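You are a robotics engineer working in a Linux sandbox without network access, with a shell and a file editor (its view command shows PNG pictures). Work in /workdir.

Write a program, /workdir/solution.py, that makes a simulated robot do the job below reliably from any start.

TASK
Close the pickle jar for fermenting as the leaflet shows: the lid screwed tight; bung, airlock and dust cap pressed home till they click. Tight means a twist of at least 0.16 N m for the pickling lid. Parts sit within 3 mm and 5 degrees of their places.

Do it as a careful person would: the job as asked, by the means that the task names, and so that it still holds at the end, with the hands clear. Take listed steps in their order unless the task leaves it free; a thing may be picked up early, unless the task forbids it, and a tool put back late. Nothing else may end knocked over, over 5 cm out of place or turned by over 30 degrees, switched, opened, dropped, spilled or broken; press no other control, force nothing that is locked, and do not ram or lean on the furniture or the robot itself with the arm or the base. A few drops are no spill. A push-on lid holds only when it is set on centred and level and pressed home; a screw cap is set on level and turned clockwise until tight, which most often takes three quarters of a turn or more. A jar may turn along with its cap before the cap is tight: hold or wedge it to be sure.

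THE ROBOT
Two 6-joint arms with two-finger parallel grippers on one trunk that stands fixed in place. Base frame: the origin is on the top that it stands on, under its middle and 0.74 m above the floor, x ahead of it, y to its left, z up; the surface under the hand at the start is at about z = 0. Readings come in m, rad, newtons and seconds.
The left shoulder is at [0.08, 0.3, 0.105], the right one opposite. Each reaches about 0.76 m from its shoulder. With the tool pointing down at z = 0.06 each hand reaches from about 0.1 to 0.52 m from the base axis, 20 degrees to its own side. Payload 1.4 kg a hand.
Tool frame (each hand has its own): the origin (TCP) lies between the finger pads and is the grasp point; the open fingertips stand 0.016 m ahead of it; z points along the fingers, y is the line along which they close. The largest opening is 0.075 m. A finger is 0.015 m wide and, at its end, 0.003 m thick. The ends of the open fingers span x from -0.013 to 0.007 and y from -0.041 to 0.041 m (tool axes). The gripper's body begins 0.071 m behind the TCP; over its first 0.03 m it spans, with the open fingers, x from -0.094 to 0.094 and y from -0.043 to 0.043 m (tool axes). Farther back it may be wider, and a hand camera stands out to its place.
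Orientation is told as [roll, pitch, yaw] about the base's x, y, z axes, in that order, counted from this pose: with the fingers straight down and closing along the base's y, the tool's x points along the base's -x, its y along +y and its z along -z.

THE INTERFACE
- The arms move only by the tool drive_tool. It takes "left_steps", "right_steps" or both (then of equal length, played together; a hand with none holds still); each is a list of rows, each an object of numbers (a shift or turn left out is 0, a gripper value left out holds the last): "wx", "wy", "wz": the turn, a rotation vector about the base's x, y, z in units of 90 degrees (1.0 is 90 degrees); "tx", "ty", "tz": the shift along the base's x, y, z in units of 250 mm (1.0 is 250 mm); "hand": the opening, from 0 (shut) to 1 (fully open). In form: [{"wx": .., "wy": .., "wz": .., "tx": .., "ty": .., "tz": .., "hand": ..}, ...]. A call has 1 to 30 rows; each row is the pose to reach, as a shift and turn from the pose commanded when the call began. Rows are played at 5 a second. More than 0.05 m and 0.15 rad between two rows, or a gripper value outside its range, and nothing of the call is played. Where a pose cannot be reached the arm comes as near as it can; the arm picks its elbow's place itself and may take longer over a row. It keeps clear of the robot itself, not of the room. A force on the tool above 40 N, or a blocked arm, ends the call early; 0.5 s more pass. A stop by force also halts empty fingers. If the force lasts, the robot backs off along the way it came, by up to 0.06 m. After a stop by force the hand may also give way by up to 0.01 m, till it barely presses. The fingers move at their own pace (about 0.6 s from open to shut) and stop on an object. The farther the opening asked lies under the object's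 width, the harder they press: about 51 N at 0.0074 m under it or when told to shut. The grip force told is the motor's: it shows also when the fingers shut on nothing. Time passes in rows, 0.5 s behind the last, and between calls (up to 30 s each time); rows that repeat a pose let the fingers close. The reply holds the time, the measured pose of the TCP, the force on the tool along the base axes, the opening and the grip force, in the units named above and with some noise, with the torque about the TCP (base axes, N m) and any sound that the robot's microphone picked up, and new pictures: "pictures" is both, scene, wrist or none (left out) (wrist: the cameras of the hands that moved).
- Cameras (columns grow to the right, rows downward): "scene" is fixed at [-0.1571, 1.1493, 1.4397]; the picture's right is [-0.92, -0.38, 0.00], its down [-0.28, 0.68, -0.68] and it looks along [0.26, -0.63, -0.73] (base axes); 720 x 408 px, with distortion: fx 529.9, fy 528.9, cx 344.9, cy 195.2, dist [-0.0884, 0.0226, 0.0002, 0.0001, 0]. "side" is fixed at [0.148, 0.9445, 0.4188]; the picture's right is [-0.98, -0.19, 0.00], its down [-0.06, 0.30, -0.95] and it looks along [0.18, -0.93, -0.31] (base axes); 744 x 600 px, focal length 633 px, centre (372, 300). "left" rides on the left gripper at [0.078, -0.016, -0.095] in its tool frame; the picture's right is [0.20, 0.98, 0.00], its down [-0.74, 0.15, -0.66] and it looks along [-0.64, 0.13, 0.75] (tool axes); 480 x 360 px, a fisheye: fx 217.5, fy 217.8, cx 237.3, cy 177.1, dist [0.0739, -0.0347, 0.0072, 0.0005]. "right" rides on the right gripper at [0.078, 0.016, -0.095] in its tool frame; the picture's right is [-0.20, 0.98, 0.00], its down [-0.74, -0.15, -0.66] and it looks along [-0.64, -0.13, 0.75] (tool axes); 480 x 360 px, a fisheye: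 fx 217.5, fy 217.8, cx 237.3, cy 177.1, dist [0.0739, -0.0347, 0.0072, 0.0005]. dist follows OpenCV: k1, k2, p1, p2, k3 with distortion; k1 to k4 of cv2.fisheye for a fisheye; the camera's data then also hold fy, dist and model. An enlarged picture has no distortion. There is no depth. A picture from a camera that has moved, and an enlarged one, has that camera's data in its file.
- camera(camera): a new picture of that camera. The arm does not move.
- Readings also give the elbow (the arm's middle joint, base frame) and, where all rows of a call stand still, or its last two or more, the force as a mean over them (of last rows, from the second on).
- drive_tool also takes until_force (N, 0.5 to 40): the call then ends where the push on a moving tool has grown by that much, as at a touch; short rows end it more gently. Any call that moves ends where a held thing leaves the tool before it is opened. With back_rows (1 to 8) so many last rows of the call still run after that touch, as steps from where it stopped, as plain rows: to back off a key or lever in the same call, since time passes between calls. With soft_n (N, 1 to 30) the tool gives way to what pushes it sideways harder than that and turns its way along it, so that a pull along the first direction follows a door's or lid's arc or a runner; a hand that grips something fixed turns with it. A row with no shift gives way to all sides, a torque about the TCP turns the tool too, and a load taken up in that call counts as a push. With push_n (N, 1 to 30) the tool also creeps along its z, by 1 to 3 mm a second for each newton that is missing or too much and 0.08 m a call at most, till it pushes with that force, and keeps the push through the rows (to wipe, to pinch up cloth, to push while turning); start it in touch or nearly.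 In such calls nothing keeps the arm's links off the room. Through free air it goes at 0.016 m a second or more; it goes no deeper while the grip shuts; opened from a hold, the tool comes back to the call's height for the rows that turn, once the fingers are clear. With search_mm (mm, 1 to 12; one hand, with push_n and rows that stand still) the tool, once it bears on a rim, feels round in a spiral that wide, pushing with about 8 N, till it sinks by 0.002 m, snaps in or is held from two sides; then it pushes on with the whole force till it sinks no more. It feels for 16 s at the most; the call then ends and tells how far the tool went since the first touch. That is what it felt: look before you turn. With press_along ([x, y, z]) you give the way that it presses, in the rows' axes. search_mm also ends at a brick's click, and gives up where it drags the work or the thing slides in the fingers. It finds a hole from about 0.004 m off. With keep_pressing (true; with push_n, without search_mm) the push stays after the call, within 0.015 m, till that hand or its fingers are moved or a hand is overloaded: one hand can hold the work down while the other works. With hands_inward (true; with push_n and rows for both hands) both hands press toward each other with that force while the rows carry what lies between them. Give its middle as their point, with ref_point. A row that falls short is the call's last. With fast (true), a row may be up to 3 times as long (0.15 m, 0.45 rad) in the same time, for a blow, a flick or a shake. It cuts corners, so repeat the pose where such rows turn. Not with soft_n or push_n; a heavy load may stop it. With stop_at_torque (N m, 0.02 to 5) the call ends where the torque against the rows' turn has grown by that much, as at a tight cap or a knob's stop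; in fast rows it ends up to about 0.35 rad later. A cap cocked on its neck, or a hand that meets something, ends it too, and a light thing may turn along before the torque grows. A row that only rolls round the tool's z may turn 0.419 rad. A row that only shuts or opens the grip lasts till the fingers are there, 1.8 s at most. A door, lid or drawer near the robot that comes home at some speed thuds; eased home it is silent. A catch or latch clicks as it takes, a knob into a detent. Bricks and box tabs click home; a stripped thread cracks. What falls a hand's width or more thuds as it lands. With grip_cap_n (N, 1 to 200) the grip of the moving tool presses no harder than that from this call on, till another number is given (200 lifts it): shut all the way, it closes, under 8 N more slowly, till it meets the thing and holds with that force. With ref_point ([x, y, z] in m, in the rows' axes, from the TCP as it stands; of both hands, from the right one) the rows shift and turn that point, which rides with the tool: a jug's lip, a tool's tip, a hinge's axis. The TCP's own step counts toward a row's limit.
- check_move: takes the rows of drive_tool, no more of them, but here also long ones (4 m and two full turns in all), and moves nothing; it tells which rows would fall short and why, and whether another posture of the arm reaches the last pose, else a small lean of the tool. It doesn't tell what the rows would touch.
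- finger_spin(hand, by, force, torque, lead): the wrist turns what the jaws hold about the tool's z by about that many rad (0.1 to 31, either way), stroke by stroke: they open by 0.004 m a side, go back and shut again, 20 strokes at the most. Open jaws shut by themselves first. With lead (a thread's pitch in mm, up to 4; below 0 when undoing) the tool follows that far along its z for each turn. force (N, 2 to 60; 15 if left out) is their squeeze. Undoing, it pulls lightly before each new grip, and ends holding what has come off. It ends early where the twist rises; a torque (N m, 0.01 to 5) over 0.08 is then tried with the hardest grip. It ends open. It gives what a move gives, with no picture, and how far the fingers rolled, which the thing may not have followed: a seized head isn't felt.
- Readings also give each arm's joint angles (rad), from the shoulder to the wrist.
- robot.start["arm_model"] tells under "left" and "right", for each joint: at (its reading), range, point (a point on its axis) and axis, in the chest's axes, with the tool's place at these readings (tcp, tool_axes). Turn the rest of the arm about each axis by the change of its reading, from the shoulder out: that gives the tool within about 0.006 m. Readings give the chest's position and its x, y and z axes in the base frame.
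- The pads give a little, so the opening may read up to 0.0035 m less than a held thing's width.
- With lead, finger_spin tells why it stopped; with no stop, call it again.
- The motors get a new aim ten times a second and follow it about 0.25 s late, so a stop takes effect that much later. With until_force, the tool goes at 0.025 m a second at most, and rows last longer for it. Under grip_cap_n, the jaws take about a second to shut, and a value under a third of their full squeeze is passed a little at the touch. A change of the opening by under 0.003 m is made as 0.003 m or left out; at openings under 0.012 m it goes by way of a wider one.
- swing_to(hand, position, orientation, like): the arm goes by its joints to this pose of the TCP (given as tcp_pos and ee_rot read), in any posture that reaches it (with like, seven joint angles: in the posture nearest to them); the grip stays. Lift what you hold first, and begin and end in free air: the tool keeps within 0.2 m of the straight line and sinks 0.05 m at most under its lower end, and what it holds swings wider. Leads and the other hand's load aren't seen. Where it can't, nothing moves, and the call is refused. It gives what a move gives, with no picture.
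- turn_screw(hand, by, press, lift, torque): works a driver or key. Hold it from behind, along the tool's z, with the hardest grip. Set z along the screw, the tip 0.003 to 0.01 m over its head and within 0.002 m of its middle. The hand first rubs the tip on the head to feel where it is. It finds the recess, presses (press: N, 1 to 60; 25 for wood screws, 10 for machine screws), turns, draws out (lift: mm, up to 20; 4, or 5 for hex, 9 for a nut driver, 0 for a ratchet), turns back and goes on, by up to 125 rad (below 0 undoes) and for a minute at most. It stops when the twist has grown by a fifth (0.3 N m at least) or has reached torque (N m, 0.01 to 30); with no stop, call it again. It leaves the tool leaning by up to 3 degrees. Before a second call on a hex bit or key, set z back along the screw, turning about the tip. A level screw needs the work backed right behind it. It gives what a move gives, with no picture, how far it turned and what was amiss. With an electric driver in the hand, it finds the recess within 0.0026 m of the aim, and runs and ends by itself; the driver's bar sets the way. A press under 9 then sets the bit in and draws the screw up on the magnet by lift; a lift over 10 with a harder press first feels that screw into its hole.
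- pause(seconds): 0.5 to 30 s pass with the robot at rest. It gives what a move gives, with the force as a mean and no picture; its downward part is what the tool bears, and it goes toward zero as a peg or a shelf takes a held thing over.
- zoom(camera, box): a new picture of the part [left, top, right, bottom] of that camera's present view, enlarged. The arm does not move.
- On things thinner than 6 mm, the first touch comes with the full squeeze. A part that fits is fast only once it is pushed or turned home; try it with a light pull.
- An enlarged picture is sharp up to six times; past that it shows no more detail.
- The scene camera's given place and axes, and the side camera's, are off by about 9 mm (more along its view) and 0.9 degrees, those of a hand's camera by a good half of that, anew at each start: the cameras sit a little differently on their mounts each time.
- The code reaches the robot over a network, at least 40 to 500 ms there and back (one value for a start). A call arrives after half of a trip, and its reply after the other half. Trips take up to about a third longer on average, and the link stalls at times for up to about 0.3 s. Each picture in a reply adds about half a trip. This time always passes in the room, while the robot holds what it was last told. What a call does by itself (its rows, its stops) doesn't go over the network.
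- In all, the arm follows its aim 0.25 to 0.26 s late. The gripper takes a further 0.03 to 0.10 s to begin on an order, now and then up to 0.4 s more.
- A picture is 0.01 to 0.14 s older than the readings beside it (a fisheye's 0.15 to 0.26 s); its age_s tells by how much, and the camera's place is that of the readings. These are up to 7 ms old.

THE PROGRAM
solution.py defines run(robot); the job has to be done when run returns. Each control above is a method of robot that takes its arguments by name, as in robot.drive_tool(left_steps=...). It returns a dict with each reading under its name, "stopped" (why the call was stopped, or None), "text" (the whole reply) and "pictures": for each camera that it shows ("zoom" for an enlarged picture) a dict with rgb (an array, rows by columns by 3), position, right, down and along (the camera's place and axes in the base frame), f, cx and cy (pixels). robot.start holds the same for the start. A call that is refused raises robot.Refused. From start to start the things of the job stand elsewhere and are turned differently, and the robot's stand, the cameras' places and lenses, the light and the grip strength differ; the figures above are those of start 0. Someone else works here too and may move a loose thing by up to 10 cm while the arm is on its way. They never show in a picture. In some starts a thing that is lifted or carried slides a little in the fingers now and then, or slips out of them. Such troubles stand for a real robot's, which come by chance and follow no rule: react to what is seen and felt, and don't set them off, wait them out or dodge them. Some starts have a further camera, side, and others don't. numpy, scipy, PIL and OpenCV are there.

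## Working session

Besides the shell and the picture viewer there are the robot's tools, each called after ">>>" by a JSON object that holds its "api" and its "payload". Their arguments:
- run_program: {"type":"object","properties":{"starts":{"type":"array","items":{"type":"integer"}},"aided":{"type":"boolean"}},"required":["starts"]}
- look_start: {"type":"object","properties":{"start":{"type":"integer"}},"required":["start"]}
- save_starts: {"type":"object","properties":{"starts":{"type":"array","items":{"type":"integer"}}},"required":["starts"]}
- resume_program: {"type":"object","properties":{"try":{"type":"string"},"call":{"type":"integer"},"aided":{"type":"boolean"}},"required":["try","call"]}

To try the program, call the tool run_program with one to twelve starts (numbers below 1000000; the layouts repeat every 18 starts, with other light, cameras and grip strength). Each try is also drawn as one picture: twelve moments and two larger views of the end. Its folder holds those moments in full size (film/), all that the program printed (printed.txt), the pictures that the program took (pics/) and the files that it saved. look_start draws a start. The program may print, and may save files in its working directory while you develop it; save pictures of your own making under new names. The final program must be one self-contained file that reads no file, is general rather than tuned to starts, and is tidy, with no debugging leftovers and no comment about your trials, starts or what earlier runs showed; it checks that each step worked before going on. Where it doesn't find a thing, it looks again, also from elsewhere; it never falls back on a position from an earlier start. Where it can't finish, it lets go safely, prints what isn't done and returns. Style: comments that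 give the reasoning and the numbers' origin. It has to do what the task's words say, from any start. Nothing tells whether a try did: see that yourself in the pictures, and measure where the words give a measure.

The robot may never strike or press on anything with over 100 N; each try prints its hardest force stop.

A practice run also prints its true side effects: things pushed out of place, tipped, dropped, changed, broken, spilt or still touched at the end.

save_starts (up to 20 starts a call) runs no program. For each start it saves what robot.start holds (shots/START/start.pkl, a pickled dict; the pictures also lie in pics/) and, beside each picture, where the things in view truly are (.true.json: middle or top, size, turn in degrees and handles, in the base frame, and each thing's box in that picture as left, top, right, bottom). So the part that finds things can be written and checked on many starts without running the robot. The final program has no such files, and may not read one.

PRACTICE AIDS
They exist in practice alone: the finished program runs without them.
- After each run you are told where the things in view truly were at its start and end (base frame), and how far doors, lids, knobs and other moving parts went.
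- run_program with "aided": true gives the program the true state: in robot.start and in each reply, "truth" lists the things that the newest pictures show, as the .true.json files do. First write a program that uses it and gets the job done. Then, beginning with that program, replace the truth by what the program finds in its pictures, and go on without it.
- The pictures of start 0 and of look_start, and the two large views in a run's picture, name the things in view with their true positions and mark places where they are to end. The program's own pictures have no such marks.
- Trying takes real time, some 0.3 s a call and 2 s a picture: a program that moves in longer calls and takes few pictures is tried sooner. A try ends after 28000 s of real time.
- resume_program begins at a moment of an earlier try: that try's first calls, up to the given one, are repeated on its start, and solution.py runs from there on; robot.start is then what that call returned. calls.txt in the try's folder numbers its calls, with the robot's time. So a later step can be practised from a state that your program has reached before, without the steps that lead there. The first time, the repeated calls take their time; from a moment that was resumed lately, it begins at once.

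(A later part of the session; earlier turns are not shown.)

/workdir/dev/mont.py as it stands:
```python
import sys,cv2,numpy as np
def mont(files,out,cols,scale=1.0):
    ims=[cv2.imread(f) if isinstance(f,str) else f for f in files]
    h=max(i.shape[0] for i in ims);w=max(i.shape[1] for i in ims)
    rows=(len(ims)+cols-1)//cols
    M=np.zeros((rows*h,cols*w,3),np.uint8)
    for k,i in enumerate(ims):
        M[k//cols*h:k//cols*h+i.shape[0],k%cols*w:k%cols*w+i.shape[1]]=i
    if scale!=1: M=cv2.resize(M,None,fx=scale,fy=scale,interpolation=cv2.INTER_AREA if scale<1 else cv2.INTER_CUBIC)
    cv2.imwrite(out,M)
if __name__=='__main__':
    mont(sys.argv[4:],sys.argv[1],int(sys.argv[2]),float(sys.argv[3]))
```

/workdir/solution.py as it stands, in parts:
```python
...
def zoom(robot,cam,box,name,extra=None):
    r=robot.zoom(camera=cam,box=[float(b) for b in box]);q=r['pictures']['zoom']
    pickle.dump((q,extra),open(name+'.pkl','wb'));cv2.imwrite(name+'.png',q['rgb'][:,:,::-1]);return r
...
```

View /workdir/dev/m1.png

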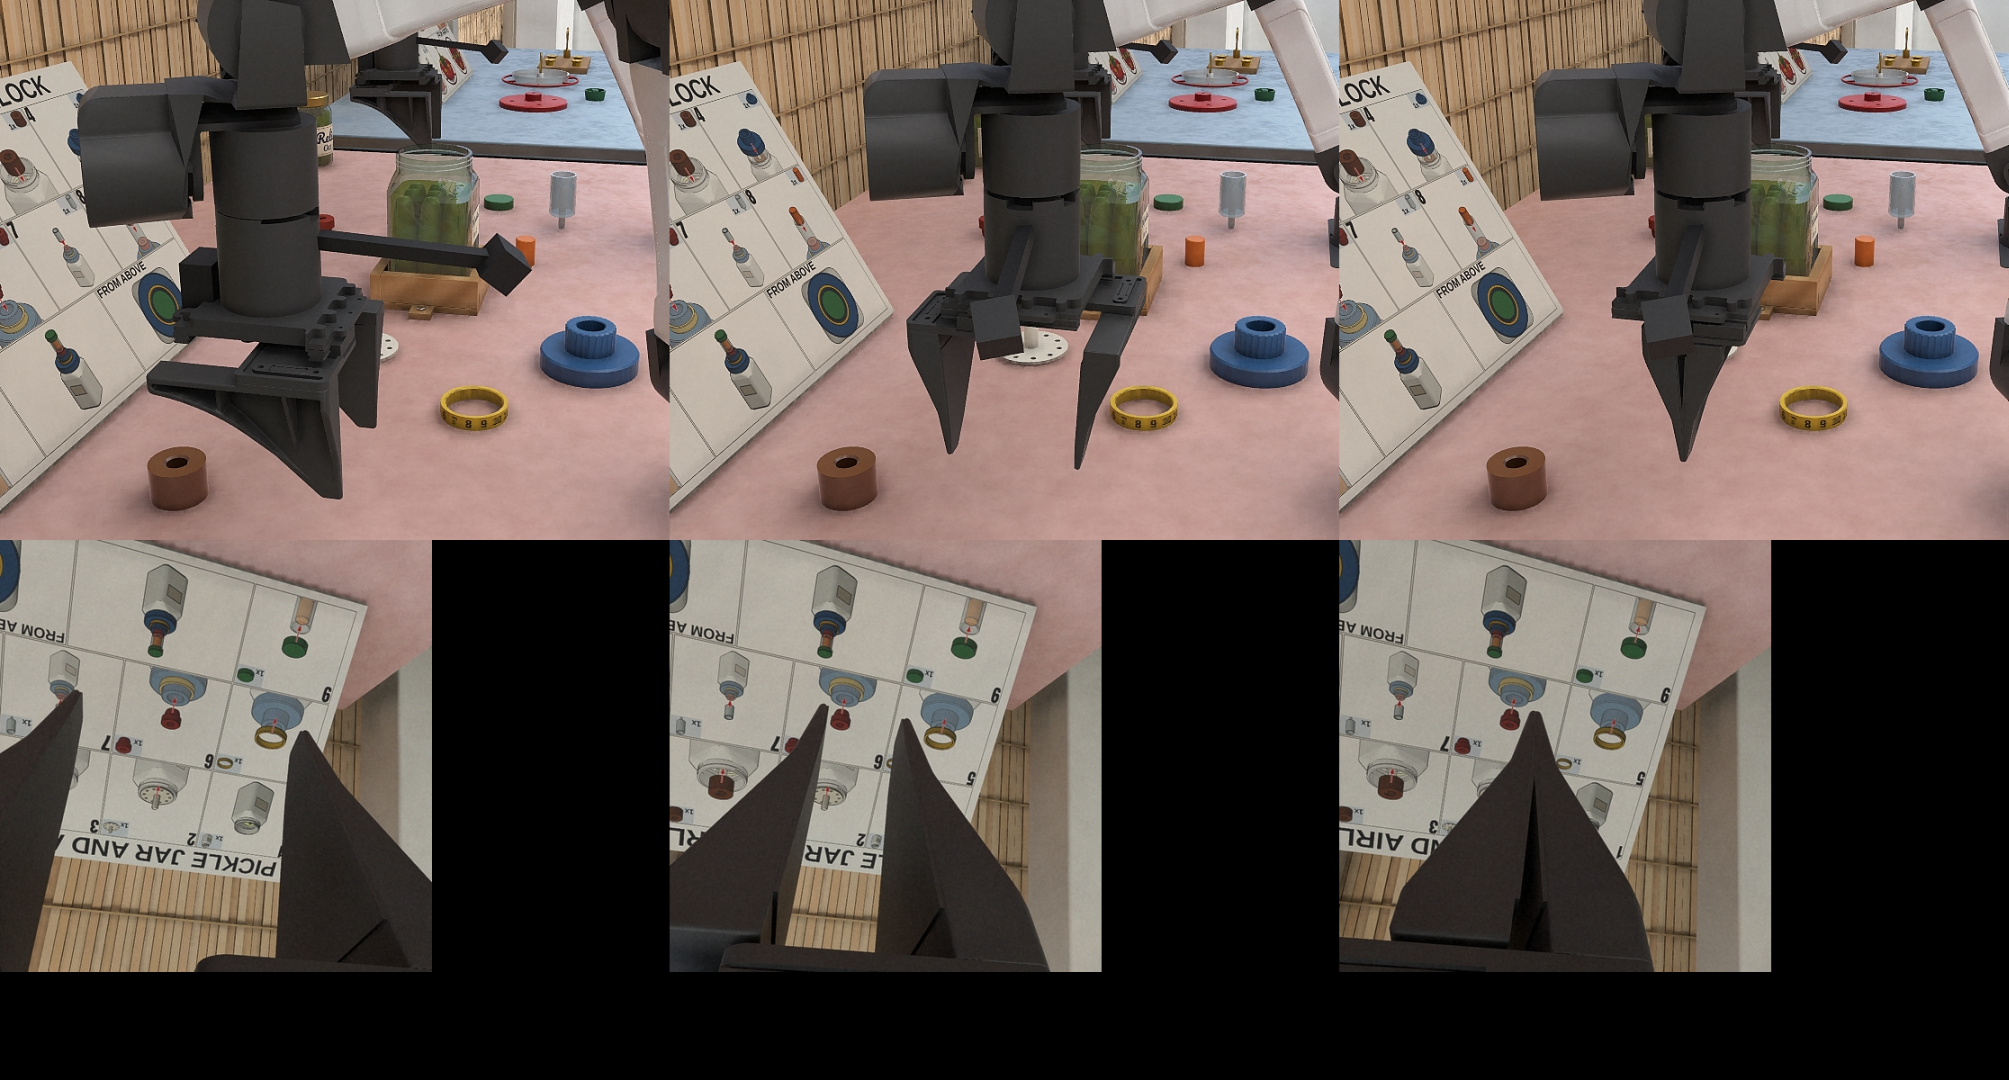

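```bash
cd /workdir; cat > dev/meas.py <<'E'
import pickle,numpy as np,cv2,sys
sys.path.insert(0,'dev')
from mont import mont
def rect(q,O,U,V,ur,vr,s,step=10,lab=2):
    us=np.arange(ur[0],ur[1],1/s);vs=np.arange(vr[1],vr[0],-1/s)
    X=O+us[None,:,None]*U*1e-3+vs[:,None,None]*V*1e-3-q['position']
    z=X@q['along'];mx=q['f']*(X@q['right'])/z+q['cx'];my=q['f']*(X@q['down'])/z+q['cy']
    im=cv2.remap(q['rgb'][:,:,::-1].copy(),mx.astype('f'),my.astype('f'),cv2.INTER_CUBIC)
    im=(255*(im/255.)**.7).astype('u1');o=im.copy()
    for u in range(-300,300,step):
        if ur[0]<u<ur[1]:
            x=int((u-ur[0])*s);cv2.line(o,(x,0),(x,9999),(0,255,255),1)
            if u%(lab*step)==0:cv2.putText(im,str(u),(x+1,12),0,.4,(0,0,255));cv2.putText(o,str(u),(x+1,12),0,.4,(0,0,255))
        if vr[0]<u<vr[1]:
            y=int((vr[1]-u)*s);cv2.line(o,(0,y),(9999,y),(0,255,255),1)
            if u%(lab*step)==0:cv2.putText(im,str(u),(1,y-1),0,.4,(0,0,255));cv2.putText(o,str(u),(1,y-1),0,.4,(0,0,255))
    return cv2.addWeighted(im,.75,o,.25,0)
if __name__=='__main__':
    L=lambda n:pickle.load(open(f'runs/004_start0/{n}.pkl','rb'))[0]
    X,Z=np.array([-1.,0,0]),np.array([0,0,1.])
    a=rect(L('g0'),np.array([.2983,.4489,.1186]),X,Z,(-130,115),(-30,220),2.6)
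    b=rect(L('g0'),np.array([.2983,.4889,.1186]),X,Z,(-130,115),(-30,220),2.6)
    c=rect(L('g1'),np.array([.3,.457,.1195]),X,Z,(-80,80),(-30,130),4)
    mont([a,b,c],'dev/m1.png',3)
E
python3 dev/meas.py
```

```text
(no output)
```

View /workdir/dev/m1.png

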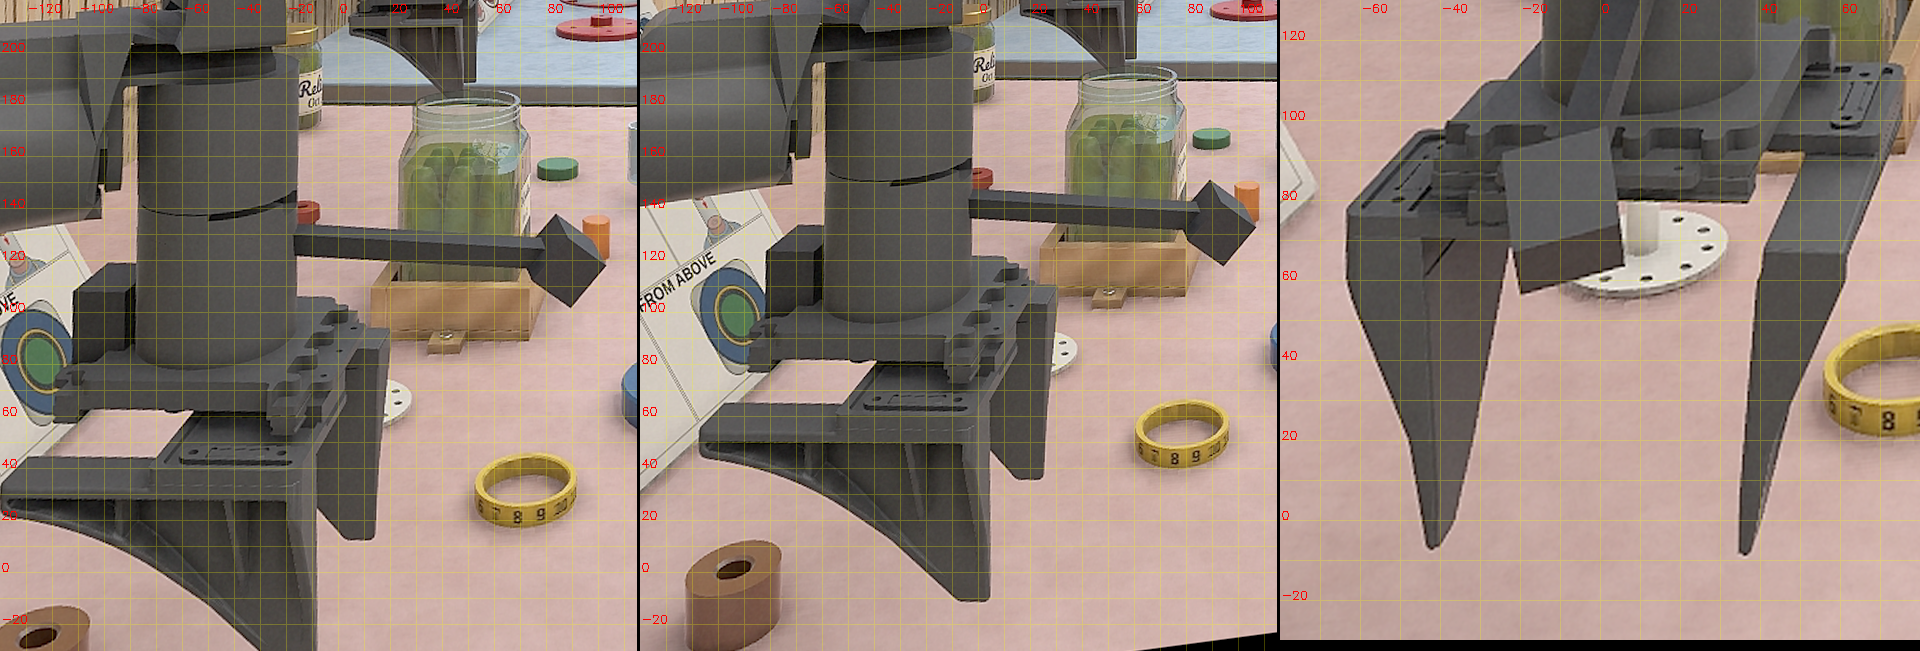

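```bash
cd /workdir; mkdir -p src; cat > src/a_kin.py <<'E'
import itertools

import cv2
import numpy as np
from scipy import ndimage
from scipy.optimize import least_squares
from scipy.spatial.transform import Rotation

MM = 1e-3
DEG = np.pi / 180
UP = np.array([0.0, 0.0, 1.0])
HANDS = ("left", "right")


# --------------------------------------------------------------------------------------
# Geometry and arm kinematics
# --------------------------------------------------------------------------------------

def unit(v):
    return v / np.maximum(np.linalg.norm(v, axis=-1, keepdims=True), 1e-12)


def rot_x(a):
    c, s = np.cos(a), np.sin(a)
    return np.array([[1, 0, 0], [0, c, -s], [0, s, c]])


def rot_y(a):
    c, s = np.cos(a), np.sin(a)
    return np.array([[c, 0, s], [0, 1, 0], [-s, 0, c]])


def rot_z(a):
    c, s = np.cos(a), np.sin(a)
    return np.array([[c, -s, 0], [s, c, 0], [0, 0, 1]])


def rot_of(rotvec):
    return Rotation.from_rotvec(rotvec).as_matrix()


def rotvec_of(matrix):
    return Rotation.from_matrix(matrix).as_rotvec()


def angle_between(a, b):
    return np.arctan2(np.linalg.norm(np.cross(a, b)), np.dot(a, b))


def rot_between(a, b):
    """The smallest rotation that takes direction a to direction b."""
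    axis = np.cross(a, b)
    if np.linalg.norm(axis) < 1e-9:
        axis = np.cross(a, [1.0, 0.3, 0.0])
    return rot_of(unit(axis) * angle_between(a, b))


class Pose:
    """A rigid frame: origin p, axes as the columns of R."""

    def __init__(self, p, R):
        self.p, self.R = np.array(p, float), np.array(R, float)

    def out(self, local):
        return np.asarray(local) @ self.R.T + self.p

    def local(self, outer):
        return (np.asarray(outer) - self.p) @ self.R

    def __matmul__(self, other):
        return Pose(self.out(other.p), self.R @ other.R)

    def inverse(self):
        return Pose(-self.p @ self.R, self.R.T)

    def shifted(self, by):
        return Pose(self.p + by, self.R)

    def turned(self, R, about):
        return Pose(about + R @ (self.p - about), R @ self.R)

    @property
    def axis(self):
        return self.R[:, 2]


TOOL_DOWN = np.diag([-1.0, 1.0, -1.0])


def tool_axes(heading, lean):
    """Fingers leaning out from straight down towards `heading`, closing along a level line."""
    return rot_z(heading) @ rot_y(-lean) @ TOOL_DOWN


class Kinematics:
    """Closed-form model of one arm. The link lengths are those of robot.start["arm_model"]."""

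    SHOULDER_OUT, UPPER, FORE, WRIST = 0.02, 0.264, np.array([0.245, 0.0, 0.06]), 0.074
    TCP = np.array([0.044, 0.0, 0.1663])    # from where the last two axes cross, in tool axes

    def __init__(self, model, chest):
        self.base = np.array([*model["point"][0][:2], chest[2]])
        self.sense = np.sign(model["axis"][0][2])       # the two arms are mirror images
        self.limits = np.delete(np.array(model["range"]), 2, axis=0)    # joint 3 is a dummy

    def links(self, q):
        """Shoulder, elbow, the wrist's frame and the tool's frame."""
        R = rot_z(self.sense * q[0])
        shoulder = self.base + self.SHOULDER_OUT * R[:, 0]
        R = R @ rot_y(q[1])
        elbow = shoulder + self.UPPER * R[:, 2]
        R = R @ rot_y(q[2] - np.pi / 2)
        wrist = Pose(elbow + R @ self.FORE, R @ rot_y(q[3] - np.pi / 2))
        R = wrist.R @ rot_x(self.sense * (np.pi / 2 - q[4])) @ rot_z(-self.sense * q[5]) @ TOOL_DOWN
        return shoulder, elbow, wrist, Pose(wrist.p - self.WRIST * wrist.axis + R @ self.TCP, R)

    def tool(self, q):
        return self.links(q)[3]

    def joints(self, pose, spare=0.02):
        """Joint angles for a tool pose, or None unless all are `spare` rad inside their range."""
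        centre = pose.out(-self.TCP) - self.base
        bearing = np.arctan2(centre[1], centre[0])
        R = rot_z(-bearing) @ pose.R
        pitch = np.arctan2(R[0, 2], R[2, 2]) % (2 * np.pi)
        side = np.arcsin(np.clip(R[1, 2], -1, 1))
        rest = (rot_y(pitch - np.pi) @ rot_x(side)).T @ R @ TOOL_DOWN
        out = np.hypot(*centre[:2]) - self.SHOULDER_OUT - self.WRIST * np.sin(pitch)
        high = centre[2] - self.WRIST * np.cos(pitch)
        fore = np.linalg.norm(self.FORE)
        cos_bend = (out ** 2 + high ** 2 - self.UPPER ** 2 - fore ** 2) / (2 * self.UPPER * fore)
        if abs(cos_bend) > 1:
            return None
        bend = np.arccos(cos_bend)
        shoulder = np.arctan2(out, high) - np.arctan2(fore * np.sin(bend), self.UPPER + fore * cos_bend)
        elbow = bend + np.arctan2(self.FORE[2], self.FORE[0])
        q = np.array([self.sense * bearing, shoulder, elbow, pitch - shoulder - elbow,
                      np.pi / 2 - self.sense * side, -self.sense * np.arctan2(rest[1, 0], rest[0, 0])])
        return q if self.spare(q) >= spare else None

    def spare(self, q):
        """Distance to the nearest joint limit; a straight elbow (0.24 rad) counts as one."""
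        return min((q - self.limits[:, 0]).min(), (self.limits[:, 1] - q).min(), (q[2] - 0.5) / 2)
E
cat > src/b_room.py <<'E'
# --------------------------------------------------------------------------------------
# Clearance: the robot as spheres, the things on the table as cylinders and wedges
# --------------------------------------------------------------------------------------

def sphere_chain(a, b, radius, count):
    return np.c_[np.linspace(a, b, count), np.full(count, radius)]


# Measured on enlarged pictures of the hand: x, y, z and radius in mm, in tool axes.
# A finger is a triangular plate; its y counts outward from its pad.
FINGER_SPHERES = MM * np.array([
    [4, 2, 12, 4], [-2, 2, 12, 4], [3, 3, 3, 5], [-10, 2, 4, 5], [2, 4, -8, 6], [-20, 3, -6, 6],
    [0, 6, -21, 8], [-16, 6, -22, 9], [-34, 4, -20, 8], [-3, 9, -38, 12], [-25, 9, -40, 12],
    [-50, 7, -36, 11], [-72, 7, -44, 11], [-95, 7, -49, 11], [-5, 11, -54, 13], [-32, 11, -54, 13]])
PALM_SPHERES = MM * np.array(
    [[x, y, -78, 20] for x in (-10, -42, -74) for y in (-27, 0, 27)]
    + [[-44, 0, z, 35] for z in (-110, -140, -175)])
CAMERA_SPHERES = MM * np.array([[90, 18, -109, 23], [58, 13, -112, 11], [36, 10, -114, 11], [12, 7, -116, 11]])
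# The camera mast stands between the shoulders and leans backwards.
MAST_SPHERES = np.vstack([sphere_chain([0, 0, 0.0], [0, 0, 0.07], 0.052, 3),
                          sphere_chain([-0.01, 0, 0.11], [-0.16, 0, 0.5], 0.035, 10)])


def hand_spheres(side, opening):
    fingers = FINGER_SPHERES + [0, opening / 2, 0, 0]
    camera = CAMERA_SPHERES * [1, 1 if side == "right" else -1, 1, 1]
    return np.vstack([fingers, fingers * [1, -1, 1, 1], PALM_SPHERES, camera])


def sphere_gaps(a, b):
    """For each sphere of a, its gap to the nearest of b."""
    return (np.linalg.norm(a[:, None, :3] - b[None, :, :3], axis=2) - b[:, 3]).min(axis=1) - a[:, 3]


class Post:
    """An upright cylinder standing on the table."""

    def __init__(self, xy, radius, height):
        self.xy, self.radius, self.height = np.array(xy[:2], float), radius, height

    def distance(self, points):
        out = np.linalg.norm(points[:, :2] - self.xy, axis=1) - self.radius
        over = points[:, 2] - self.height
        return np.hypot(np.maximum(out, 0), np.maximum(over, 0)) + np.minimum(np.maximum(out, over), 0)


class Leaflet:
    """The leaflet: a 420 mm wide board that leans back on a stand, 193 mm deep and 265 mm high."""

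    HALF_WIDTH, DEPTH, HEIGHT, SETBACK = 0.21, 0.193, 0.265, 0.15

    def __init__(self, foot_xy, heading):
        self.frame = Pose([*foot_xy, 0.0], rot_z(heading))     # middle of the front edge, x backwards

    def distance(self, points):
        x, y, z = self.frame.local(points).T
        front = (z * self.SETBACK - x * self.HEIGHT) / np.hypot(self.SETBACK, self.HEIGHT)
        across = np.max([front, x - self.DEPTH, z - self.HEIGHT], axis=0)
        along = np.abs(y) - self.HALF_WIDTH
        return np.hypot(np.maximum(across, 0), np.maximum(along, 0)) + np.minimum(np.maximum(across, along), 0)
E
cat > dev/lib0.py <<'E'
import sys,pickle,os,time
sys.path.insert(0,'/workdir/dev')
for f in ('a_kin','b_room'): exec(open(f'/workdir/src/{f}.py').read())
np.set_printoptions(precision=4,suppress=True,linewidth=200)
NAMES={'pressing disc':'disc','stoneware weight':'weight','day ring':'ring','airlock bell':'bell','pickling lid':'lid','rubber bung':'bung','airlock':'airlock','dust cap':'cap','airlock block':'block','pickle jar':'jar','pickling leaflet':'leaflet','canning jar':'can'}
def truth(r): return {NAMES[t['name']]:t for t in r['truth']}
def obstacles(T,skip=()):
    o=[]
    for n,t in T.items():
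        c=np.array(t['centre'])
        if n in skip: continue
        if n=='leaflet':
            h=np.radians(t['yaw']+90);o.append(Leaflet(c[:2]-.0965*np.array([np.cos(h),np.sin(h)]),h))
        elif n=='jar': o+=[Post(c,.06,.165),Post(c,.085,.042)]
        else: o.append(Post(c,t['size'][0]/2*(1.4 if n=='block' else 1),t['foot_top_z'][1]))
    return o
class A:
    def __init__(s,robot,h):
        s.robot=robot;s.h=h
        st=robot.start
        m=st['arm_model'] if 'arm_model' in st else pickle.load(open('/workdir/shots/0/start.pkl','rb'))['arm_model']
        s.k=Kinematics(m[h],[0,0,.105]);s.read(st);s.cmd=s.pose
    def read(s,r):
        s.r=r;h=s.h
        s.pose=Pose(r[h+'_tcp_pos'],Rotation.from_euler('xyz',r[h+'_ee_rot']).as_matrix()@TOOL_DOWN)
        s.F=np.array(r[h+'_force']);s.M=np.array(r[h+'_moment']);s.q=np.delete(r[h+'_joint angles'],2);s.open=r[h+'_opening']
    def spheres(s,q):
        sh,el,w,t=s.k.links(q);H=hand_spheres(s.h,s.open)
        hand=np.vstack([np.c_[t.out(H[:,:3]),H[:,3]],np.c_[w.out([[.07,0,-.07],[0,0,-.01]]),[.048,.048]]])
        return hand,sphere_chain(el,w.p,.048,6),np.vstack([sphere_chain(sh,el,.045,6),sphere_chain(s.k.base*[1,1,0],s.k.base,.05,3)])
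    def clear(s,q,obs):
        hand,fore,up=s.spheres(q);al=np.vstack([hand,fore,up[2:6]])
        d=min((o.distance(al[:,:3])-al[:,3]).min() for o in obs)
        return min(d,(hand[:,2]-hand[:,3]).min(),sphere_gaps(hand,up).min()+.01,sphere_gaps(al,np.vstack([MAST_SPHERES,*s.other.spheres(s.other.q)])).min())
    def rows(s,poses,hand=None):
        out=[]
        for P in poses:
            row=dict(zip(('tx','ty','tz','wx','wy','wz'),map(float,np.r_[(P.p-s.cmd.p)/.25,rotvec_of(P.R@s.cmd.R.T)/(np.pi/2)])))
            if hand is not None: row['hand']=hand
            out.append(row)
        return out
    def drive(s,poses,hand=None,tag=None,**kw):
        for i in range(0,len(poses),30):
            r=s.robot.drive_tool(**{s.h+'_steps':s.rows(poses[i:i+30],hand)},**kw);s.read(r);s.cmd=poses[i:i+30][-1]
            if tag is not None or r['stopped']:
                print(tag,f"t={r['t']:.1f}",'p',s.pose.p,'err',np.round((s.pose.p-s.cmd.p)*1e3,1),np.round(rotvec_of(s.pose.R@s.cmd.R.T)/DEG,1),'F',s.F,'M',s.M,'open',s.open,r[s.h+'_grip_force'],r['stopped'] or '',extra(r))
            if r['stopped']: s.cmd=s.pose;break
        return r
    def line(s,P,hand=None,step=.03,hold=0,**kw):
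        d=P.p-s.cmd.p;w=rotvec_of(P.R@s.cmd.R.T);n=max(1,int(np.ceil(max(np.linalg.norm(d)/step,np.linalg.norm(w)/.13))))
        return s.drive([Pose(s.cmd.p+d*k/n,rot_of(w*k/n)@s.cmd.R) for k in list(range(1,n+1))+[n]*hold],hand,**kw)
    def seg(s,a,b):
        n=1
        while True:
            qs=np.linspace(a,b,n+1);P=[s.k.tool(q) for q in qs]
            m=max(max(np.linalg.norm(u.p-v.p)/.04,np.linalg.norm(rotvec_of(u.R@v.R.T))/.13) for u,v in zip(P,P[1:]))
            if m<=1: return qs[1:],P[1:]
            n=int(np.ceil(n*m))
    def travel(s,P,obs,hand=None,need=.025,**kw):
        qb=s.k.joints(P)
        if qb is None or s.clear(qb,obs)<.012: return None
        qa=s.q;need=min(need,s.clear(qa,obs)-.002,s.clear(qb,obs)-.002);rng=np.random.default_rng(0)
        for k in range(300):
            via=[qa,qb] if k==0 else [qa,np.clip((qa+qb)/2+rng.normal(size=6)*min(.15+k*.01,.6)+[0,-.2,0,-.2,0,0],*s.k.limits.T),qb]
            S=[s.seg(a,b) for a,b in zip(via,via[1:])]
            if all(s.k.spare(q)>0 and s.clear(q,obs)>need for qs,_ in S for q in qs):
                return s.drive([p for _,ps in S for p in ps]+[P,P],hand,**kw)
        print('no path');return None
def extra(r):
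    return {k:v for k,v in r.items() if k not in('stopped','text','truth','pictures','t') and not k.startswith(('left_','right_','chest')) and 'joints allow' not in k} or ''
def proj(p,X):
    d=np.array(X)-p['position']; c=np.array([d@p['right'],d@p['down'],d@p['along']])
    x,y=c[0]/c[2],c[1]/c[2]
    if p.get('model')=='radial':
        r2=x*x+y*y;k=1+p['dist'][0]*r2+p['dist'][1]*r2*r2;x*=k;y*=k
    if p.get('model')=='fisheye':
        r=np.hypot(x,y);t=np.arctan(r);k=p['dist'];td=t*(1+k[0]*t**2+k[1]*t**4+k[2]*t**6+k[3]*t**8);x*=td/r;y*=td/r
    return p['f']*x+p['cx'],p.get('fy',p['f'])*y+p['cy'],np.linalg.norm(c)*np.sign(c[2])
def save(name,q,a,T,**kw):
    pickle.dump(dict(pic=q,p=a.pose.p,R=a.pose.R,q=a.q,h=a.h,open=a.open,T=T,**kw),open(name+'.pkl','wb'));cv2.imwrite(name+'.png',q['rgb'][:,:,::-1])
def zoom_at(robot,cam,p,X,half):
    u,v,d=proj(p,X);H,W=p['rgb'].shape[:2];h=half*p['f']/d
    if d<0 or not(10<u<W-10 and 10<v<H-10): return None
    return robot.zoom(camera=cam,box=[float(x) for x in (max(0,u-h),max(0,v-h),min(W,u+h),min(H,v+h))])['pictures']['zoom']
E
cat > dev/e2.py <<'E'
exec(open('/workdir/dev/lib0.py').read())
def run(robot):
    T=truth(robot.start);arms={h:A(robot,h) for h in HANDS}
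    arms['left'].other=arms['right'];arms['right'].other=arms['left']
    obs=obstacles(T)
    def park(a,b=0):
        d=rot_z(b)[:,0]
        return a.travel(Pose(a.k.base*[1,1,0]+.24*d+[0,0,.22],tool_axes(b,17*DEG)),obs)
    for h,a in arms.items():
        s=a.k.sense
        for i,b in enumerate((-50,0,50,-10)):
            print(h,b,park(a,s*b*DEG) is not None)
            p=robot.camera(camera=h)['pictures'][h];save(f'survey_{h}{i}',p,a,T)
        a.travel(Pose(a.k.base*[1,1,0]+[.24,-s*.05,.15],tool_axes(-s*10*DEG,0)),obs)
        for o in (0,.5,1):
            a.line(a.cmd,hand=o,hold=1)
            save(f'fing_{h}{o}',robot.zoom(camera=h,box=[140,80,340,280])['pictures']['zoom'],a,T)
    for n in ['jar','disc','weight','lid','ring','bung','airlock','bell','cap']:
        c=np.array(T[n]['centre']);top=T[n]['foot_top_z'][1]
        done=False
        for a in sorted(arms.values(),key=lambda a:abs(np.linalg.norm((c-a.k.base)[:2])-.35)):
            b=np.arctan2(*(c-a.k.base)[1::-1]);best=None
            for lean in (30,20,10):
                for dy in range(-90,91,15):
                    Ps=[Pose([*c[:2],top+z],tool_axes(b+dy*DEG,lean*DEG)) for z in (.08,.04)]
                    qs=[a.k.joints(P,.05) for P in Ps]
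                    if any(q is None for q in qs): continue
                    cl=min(a.clear(q,obstacles(T,[n] if n!='jar' else [])) for q in qs)
                    sc=min(cl,.03)*100-abs(dy)*.003+lean*.02
                    if cl>.018 and(best is None or sc>best[0]): best=(sc,Ps)
            if best is None: continue
            for i,P in enumerate(best[1]):
                r=a.travel(P,obs,tag=n,pictures='wrist')
                if r is None: print('cannot',n);break
                T.update(truth(r));p=r['pictures'][a.h];save(f'{n}{i}_fish',p,a,dict(T))
                q=zoom_at(robot,a.h,p,T[n]['centre'] if n!='jar' else [*c[:2],.14],max(T[n]['size'])*.5+.03 if n!='jar' else .075)
                if q is not None: save(f'{n}{i}_zoom',q,a,dict(T))
            park(a,-a.k.sense*10*DEG);break
    print('.'*1500)
E
cp dev/e2.py solution.py
```

```text
(no output)
```

>>> {"api": "run_program", "payload": {"starts": [0,4,9], "aided": true}}

```text
start 0: the program ran to its end; ended at 109 s after 74 calls; force stops 0; side effects: none; picture: runs/005_start0/film.png
truly, at the start (base frame, m): pressing disc middle [0.39, 0.095, 0.02], turned -143.0 degrees; stoneware weight middle [0.457, 0.36, 0.014], turned -89.0 degrees; day ring middle [0.261, 0.198, 0.006], turned 167.0 degrees; airlock bell middle [0.259, -0.182, 0.017], turned -38.0 degrees; pickling lid middle [0.168, 0.085, 0.021], turned -165.0 degrees; rubber bung middle [0.533, -0.233, 0.013], turned -75.0 degrees; airlock middle [0.225, -0.331, 0.038], turned 50.0 degrees; dust cap middle [0.323, -0.414, 0.007], turned 67.0 degrees; airlock block middle [0.39, -0.29, 0.014], turned -90.0 degrees; pickle jar middle [0.35, -0.07, 0.086], turned -90.0 degrees; pickling leaflet middle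 [0.66, 0.245, 0.133], turned -92.0 degrees; canning jar middle [0.7, -0.49, 0.059], turned -76.0 degrees; canning jar middle [0.67, -0.6, 0.059], turned -101.0 degrees
truly, at the end (base frame, m): pressing disc middle [0.335, 0.146, 0.02], turned -150.0 degrees; stoneware weight middle [0.457, 0.36, 0.014], turned -89.0 degrees; day ring middle [0.261, 0.198, 0.006], turned 167.0 degrees; airlock bell middle [0.259, -0.182, 0.017], turned -38.0 degrees; pickling lid middle [0.168, 0.085, 0.021], turned -165.0 degrees; rubber bung middle [0.533, -0.233, 0.013], turned -75.0 degrees; airlock middle [0.225, -0.331, 0.038], turned 50.0 degrees; dust cap middle [0.323, -0.414, 0.007], turned 67.0 degrees; airlock block middle [0.39, -0.29, 0.014], turned -90.0 degrees; pickle jar middle [0.35, -0.07, 0.086], turned -90.0 degrees; pickling leaflet middle [0.66, 0.245, 0.133], turned -92.0 degrees
 F [-1.6  0.2  0.3] M [ 0.    0.01 -0.01] open 0.075 0.0  
bung t=85.5 p [ 0.5325 -0.2319  0.0671] err [-0.5  1.1  1.1] [ 0.  -0.  -0.3] F [ 0.1 -0.1  0.2] M [0.   0.   0.01] open 0.075 0.0  
airlock t=90.8 p [ 0.2245 -0.3321  0.1556] err [-0.5 -1.1 -0.4] [ 0.2 -0.1  0.1] F [ 0.  -0.1  1.4] M [-0.01  0.02  0.  ] open 0.075 0.0  
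airlock t=92.6 p [ 0.2249 -0.3319  0.1163] err [-0.1 -0.9  0.3] [ 0.2 -0.   0. ] F [ 0.4 -0.7  0.6] M [-0.01  0.02 -0.01] open 0.075 0.0  
bell t=97.5 p [ 0.2589 -0.1812  0.1119] err [-0.1  0.8 -1.1] [0.2 0.3 0.1] F [ 0.4 -0.3  0. ] M [0.03 0.01 0.01] open 0.075 0.1  
bell t=99.3 p [ 0.2593 -0.1818  0.0725] err [ 0.3  0.2 -0.5] [0.2 0.1 0. ] F [ 0.1 -0.4 -0.1] M [-0.02 -0.01  0.  ] open 0.075 0.0  
cap t=104.0 p [ 0.3242 -0.413   0.094 ] err [1.2 1.  1. ] [-0.1  0.1 -0. ] F [ 0.3 -0.1  0.1] M [-0.03  0.01 -0.03] open 0.075 0.1  
cap t=106.0 p [ 0.3241 -0.4127  0.053 ] err [1.1 1.3 0. ] [-0.1  0.1  0.1] F [-0.6 -0.3  1.2] M [-0.02  0.    0.03] open 0.075 0.1  
............................................................................................................................................................................................................................................................................................................................................................................................................................................................................................................................................................................................................................................................................................................................................................................................................................................................................................................................................................................................................................................................................................................................................................................................................................................................................................................................................................................................................................................................................................................................................................

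start 4: the program ran to its end; ended at 117 s after 70 calls; force stops 0; side effects: none; picture: runs/005_start4/film.png
truly, at the start (base frame, m): pressing disc middle [0.407, 0.252, 0.02], turned -14.0 degrees; stoneware weight middle [0.157, 0.041, 0.014], turned 141.0 degrees; day ring middle [0.337, 0.373, 0.006], turned -106.0 degrees; airlock bell middle [0.454, -0.14, 0.017], turned 133.0 degrees; pickling lid middle [0.49, 0.127, 0.021], turned 107.0 degrees; rubber bung middle [0.288, 0.083, 0.013], turned 41.0 degrees; airlock middle [0.323, -0.452, 0.038], turned -153.0 degrees; dust cap middle [0.338, -0.383, 0.007], turned -2.0 degrees; airlock block middle [0.44, -0.24, 0.014], turned -90.0 degrees; pickle jar middle [0.4, -0.02, 0.086], turned -90.0 degrees; pickling leaflet middle [0.694, 0.271, 0.133], turned -91.0 degrees; canning jar middle [0.75, -0.44, 0.059], turned -76.0 degrees; canning jar middle [0.72, -0.55, 0.059], turned -101.0 degrees
truly, at the end (base frame, m): pressing disc middle [0.407, 0.252, 0.02], turned -14.0 degrees; stoneware weight middle [0.157, 0.041, 0.014], turned 141.0 degrees; day ring middle [0.337, 0.373, 0.006], turned -106.0 degrees; airlock bell middle [0.454, -0.14, 0.017], turned 133.0 degrees; pickling lid middle [0.514, 0.187, 0.021], turned 105.0 degrees; rubber bung middle [0.288, 0.083, 0.013], turned 41.0 degrees; airlock middle [0.323, -0.452, 0.038], turned -153.0 degrees; dust cap middle [0.338, -0.383, 0.007], turned -2.0 degrees; airlock block middle [0.44, -0.24, 0.014], turned -90.0 degrees; pickle jar middle [0.4, -0.02, 0.086], turned -90.0 degrees; pickling leaflet middle [0.694, 0.271, 0.133], turned -91.0 degrees
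  0.8  1.1] [0.2 0.1 0.2] F [-0.4  0.1  1.4] M [0.   0.02 0.02] open 0.075 0.1  
ring t=86.5 p [0.3353 0.3737 0.0531] err [-1.7  0.7  1.1] [0.2 0.1 0.1] F [ 0.3 -0.6  0.5] M [-0.01  0.    0.04] open 0.075 0.1  
bung t=92.4 p [0.2887 0.0815 0.1054] err [ 0.7 -1.5 -0.6] [0.2 0.2 0.2] F [-0.2 -1.9 -0.4] M [0.01 0.   0.02] open 0.075 0.1  
bung t=94.6 p [0.2886 0.0807 0.0658] err [ 0.6 -2.3 -0.2] [0.1 0.1 0.2] F [0.2 0.  0.5] M [ 0.03  0.   -0.02] open 0.075 0.0  
airlock t=100.7 p [ 0.3235 -0.4517  0.157 ] err [0.5 0.3 1. ] [0.  0.1 0. ] F [-0.2  0.4  0. ] M [ 0.04 -0.04 -0.03] open 0.075 0.0  
airlock t=103.0 p [ 0.323  -0.4518  0.1155] err [ 0.   0.2 -0.5] [0.  0.1 0. ] F [-0.3  0.2  0.8] M [-0.04  0.01  0.01] open 0.075 0.1  
cap t=109.8 p [ 0.3374 -0.3828  0.0946] err [-0.6  0.2  1.6] [0.4 0.1 0.2] F [ 0.1  1.5 -0.1] M [-0.01  0.   -0.02] open 0.075 0.2  
cap t=112.2 p [ 0.3366 -0.3826  0.0542] err [-1.4  0.4  1.2] [0.4 0.1 0.2] F [0.3 0.1 0.7] M [ 0.   -0.04 -0.02] open 0.075 0.0  
.........................................................................................................................................................................................................................................................................................................................................................................................................................................................................................................................................................................................................................................................................................................................................................................................................................................................................................................................................................................................................................................................................................................................................................................................................................................................................................................................................................................................................................................................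...................................................................................................

start 9: the program ran to its end; ended at 128 s after 77 calls; force stops 0; side effects: none; picture: runs/005_start9/film.png
truly, at the start (base frame, m): pressing disc middle [0.285, 0.215, 0.02], turned 171.0 degrees; stoneware weight middle [0.156, 0.138, 0.014], turned -95.0 degrees; day ring middle [0.444, 0.036, 0.006], turned 140.0 degrees; airlock bell middle [0.121, -0.132, 0.017], turned -162.0 degrees; pickling lid middle [0.18, 0.043, 0.021], turned 171.0 degrees; rubber bung middle [0.43, -0.356, 0.013], turned 100.0 degrees; airlock middle [0.463, -0.051, 0.038], turned -114.0 degrees; dust cap middle [0.223, -0.139, 0.007], turned -170.0 degrees; pickling leaflet middle [0.529, 0.33, 0.133], turned -88.0 degrees; airlock block middle [0.34, -0.24, 0.014], turned -90.0 degrees; canning jar middle [0.65, -0.44, 0.059], turned -76.0 degrees; pickle jar middle [0.3, -0.02, 0.086], turned -90.0 degrees; canning jar middle [0.62, -0.55, 0.059], turned -101.0 degrees
truly, at the end (base frame, m): pressing disc middle [0.285, 0.215, 0.02], turned 171.0 degrees; stoneware weight middle [0.156, 0.138, 0.014], turned -95.0 degrees; day ring middle [0.444, 0.036, 0.006], turned 140.0 degrees; airlock bell middle [0.121, -0.132, 0.017], turned -162.0 degrees; pickling lid middle [0.18, 0.043, 0.021], turned 171.0 degrees; rubber bung middle [0.43, -0.356, 0.013], turned 100.0 degrees; airlock middle [0.463, -0.051, 0.038], turned -114.0 degrees; dust cap middle [0.223, -0.139, 0.007], turned -170.0 degrees; airlock block middle [0.34, -0.24, 0.014], turned -90.0 degrees; pickling leaflet middle [0.529, 0.33, 0.133], turned -88.0 degrees; pickle jar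 middle [0.3, -0.02, 0.086], turned -90.0 degrees; canning jar middle [0.65, -0.44, 0.059], turned -76.0 degrees; canning jar middle [0.62, -0.55, 0.059], turned -101.0 degrees
.6] M [-0.01  0.03 -0.01] open 0.0751 0.1  
airlock t=95.2 p [ 0.4634 -0.051   0.156 ] err [0.4 0.  0. ] [ 0.  -0.3 -0.1] F [-1.  -0.7 -0.8] M [-0.01  0.01 -0.05] open 0.0751 0.1  
airlock t=96.9 p [ 0.4634 -0.0522  0.1149] err [ 0.4 -1.2 -1.1] [-0.2 -0.1 -0.2] F [1.8 1.3 0. ] M [-0.01  0.03 -0.02] open 0.0751 0.0  
bell t=105.6 p [ 0.1207 -0.1314  0.1118] err [-0.3  0.6 -1.2] [-0.2 -0.1  0.2] F [-0.2  1.2  0. ] M [-0.03  0.01  0.  ] open 0.0751 0.1  
bell t=107.0 p [ 0.1208 -0.1317  0.0737] err [-0.2  0.3  0.7] [-0.   0.   0.1] F [-0.4  0.2  1.3] M [0.06 0.03 0.  ] open 0.0751 0.0  
cap t=119.6 p [ 0.2209 -0.1397  0.0929] err [-2.1 -0.7 -0.1] [-0.3  0.2  0. ] F [-1.1  1.5 -0.4] M [ 0.   -0.01  0.01] open 0.0751 0.0  
cap t=120.4 p [ 0.221  -0.1397  0.093 ] err [-2.  -0.7  0. ] [-0.3  0.2  0. ] F [-0.9  0.8 -0.4] M [-0.01 -0.01 -0.03] open 0.0751 0.0  
cap t=121.9 p [ 0.2221 -0.1388  0.0535] err [-0.9  0.2  0.5] [-0.1  0.2  0.2] F [ 0.9 -0.9  0.8] M [0.02 0.04 0.  ] open 0.0751 0.1  
........................................................................................................................................................................................................................................................................................................................................................................................................................................................................................................................................................................................................................................................................................................................................................................................................................................................................................................................................................................................................................................................................................................................................................................................................................................................................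....................................................................................................................................................................................................................................................................................
```

```bash
cd /workdir/runs; d=$(ls -d 0*start0 | tail -1); cut -c1-200 $d/printed.txt; cd $d; python3 ../../dev/mont.py ../../dev/m1.png 6 0.66 *_zoom.png survey_right*.png fing_right1.png jar0_fish.png
```

```text
left -50 True
left 0 True
left 50 True
left -10 True
right -50 True
right 0 True
right 50 True
right -10 True
jar t=41.3 p [ 0.3489 -0.071   0.2428] err [-1.1 -1.  -0.2] [-0.1  0.2  0.1] F [1.1 0.  0.7] M [ 0.   -0.03 -0.02] open 0.075 0.1  
jar t=43.2 p [ 0.3489 -0.0709  0.2021] err [-1.1 -0.9 -0.9] [-0.1  0.1 -0. ] F [0.9 1.1 0.1] M [0. 0. 0.] open 0.075 0.0  
disc t=49.6 p [0.3884 0.0947 0.1225] err [-1.6 -0.3  2.5] [ 0.3  0.2 -0.1] F [-0.3  0.9  0.2] M [0.04 0.01 0.01] open 0.075 0.1  
disc t=51.5 p [0.3886 0.0954 0.0809] err [-1.4  0.4  0.9] [ 0.2  0.1 -0. ] F [-1.3 -0.4  0.5] M [-0.01  0.01 -0.01] open 0.075 0.1  
weight t=56.9 p [0.4581 0.3605 0.1087] err [1.1 0.5 0.7] [-0.1 -0.1  0.1] F [ 0.3  0.  -0.3] M [0.01 0.   0.01] open 0.075 0.0  
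weight t=58.9 p [0.4573 0.3611 0.0692] err [0.3 1.1 1.2] [-0.1 -0.1  0.2] F [ 0.3 -0.4  1.1] M [ 0.01  0.01 -0.04] open 0.075 0.0  
lid t=66.8 p [0.166  0.0849 0.122 ] err [-2.  -0.1  0. ] [ 0.3  0.  -0.1] F [-0.4 -0.1 -0.4] M [0.04 0.01 0.03] open 0.075 0.0  
lid t=68.6 p [0.1681 0.0833 0.0851] err [ 0.1 -1.7  3.1] [ 0.2 -0.1 -0.1] F [-0.6 -0.3 -0.5] M [0.01 0.   0.01] open 0.075 0.0  
ring t=76.1 p [0.2596 0.1992 0.0925] err [-1.4  1.2  0.5] [-0.2  0.1 -0.2] F [ 0.1 -0.3  1.1] M [-0.01 -0.02 -0.01] open 0.075 0.0  
ring t=78.0 p [0.2593 0.1988 0.0522] err [-1.7  0.8  0.2] [-0.2  0.1  0.1] F [-0.4  0.7 -0.2] M [-0.01  0.04  0.  ] open 0.075 0.1  
bung t=83.6 p [ 0.5322 -0.2313  0.1061] err [-0.8  1.7  0.1] [ 0.  -0.  -0.2] F [-1.6  0.2  0.3] M [ 0.    0.01 -0.01] open 0.075 0.0  
bung t=85.5 p [ 0.5325 -0.2319  0.0671] err [-0.5  1.1  1.1] [ 0.  -0.  -0.3] F [ 0.1 -0.1  0.2] M [0.   0.   0.01] open 0.075 0.0  
airlock t=90.8 p [ 0.2245 -0.3321  0.1556] err [-0.5 -1.1 -0.4] [ 0.2 -0.1  0.1] F [ 0.  -0.1  1.4] M [-0.01  0.02  0.  ] open 0.075 0.0  
airlock t=92.6 p [ 0.2249 -0.3319  0.1163] err [-0.1 -0.9  0.3] [ 0.2 -0.   0. ] F [ 0.4 -0.7  0.6] M [-0.01  0.02 -0.01] open 0.075 0.0  
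bell t=97.5 p [ 0.2589 -0.1812  0.1119] err [-0.1  0.8 -1.1] [0.2 0.3 0.1] F [ 0.4 -0.3  0. ] M [0.03 0.01 0.01] open 0.075 0.1  
bell t=99.3 p [ 0.2593 -0.1818  0.0725] err [ 0.3  0.2 -0.5] [0.2 0.1 0. ] F [ 0.1 -0.4 -0.1] M [-0.02 -0.01  0.  ] open 0.075 0.0  
cap t=104.0 p [ 0.3242 -0.413   0.094 ] err [1.2 1.  1. ] [-0.1  0.1 -0. ] F [ 0.3 -0.1  0.1] M [-0.03  0.01 -0.03] open 0.075 0.1  
cap t=106.0 p [ 0.3241 -0.4127  0.053 ] err [1.1 1.3 0. ] [-0.1  0.1  0.1] F [-0.6 -0.3  1.2] M [-0.02  0.    0.03] open 0.075 0.1  
........................................................................................................................................................................................................
```

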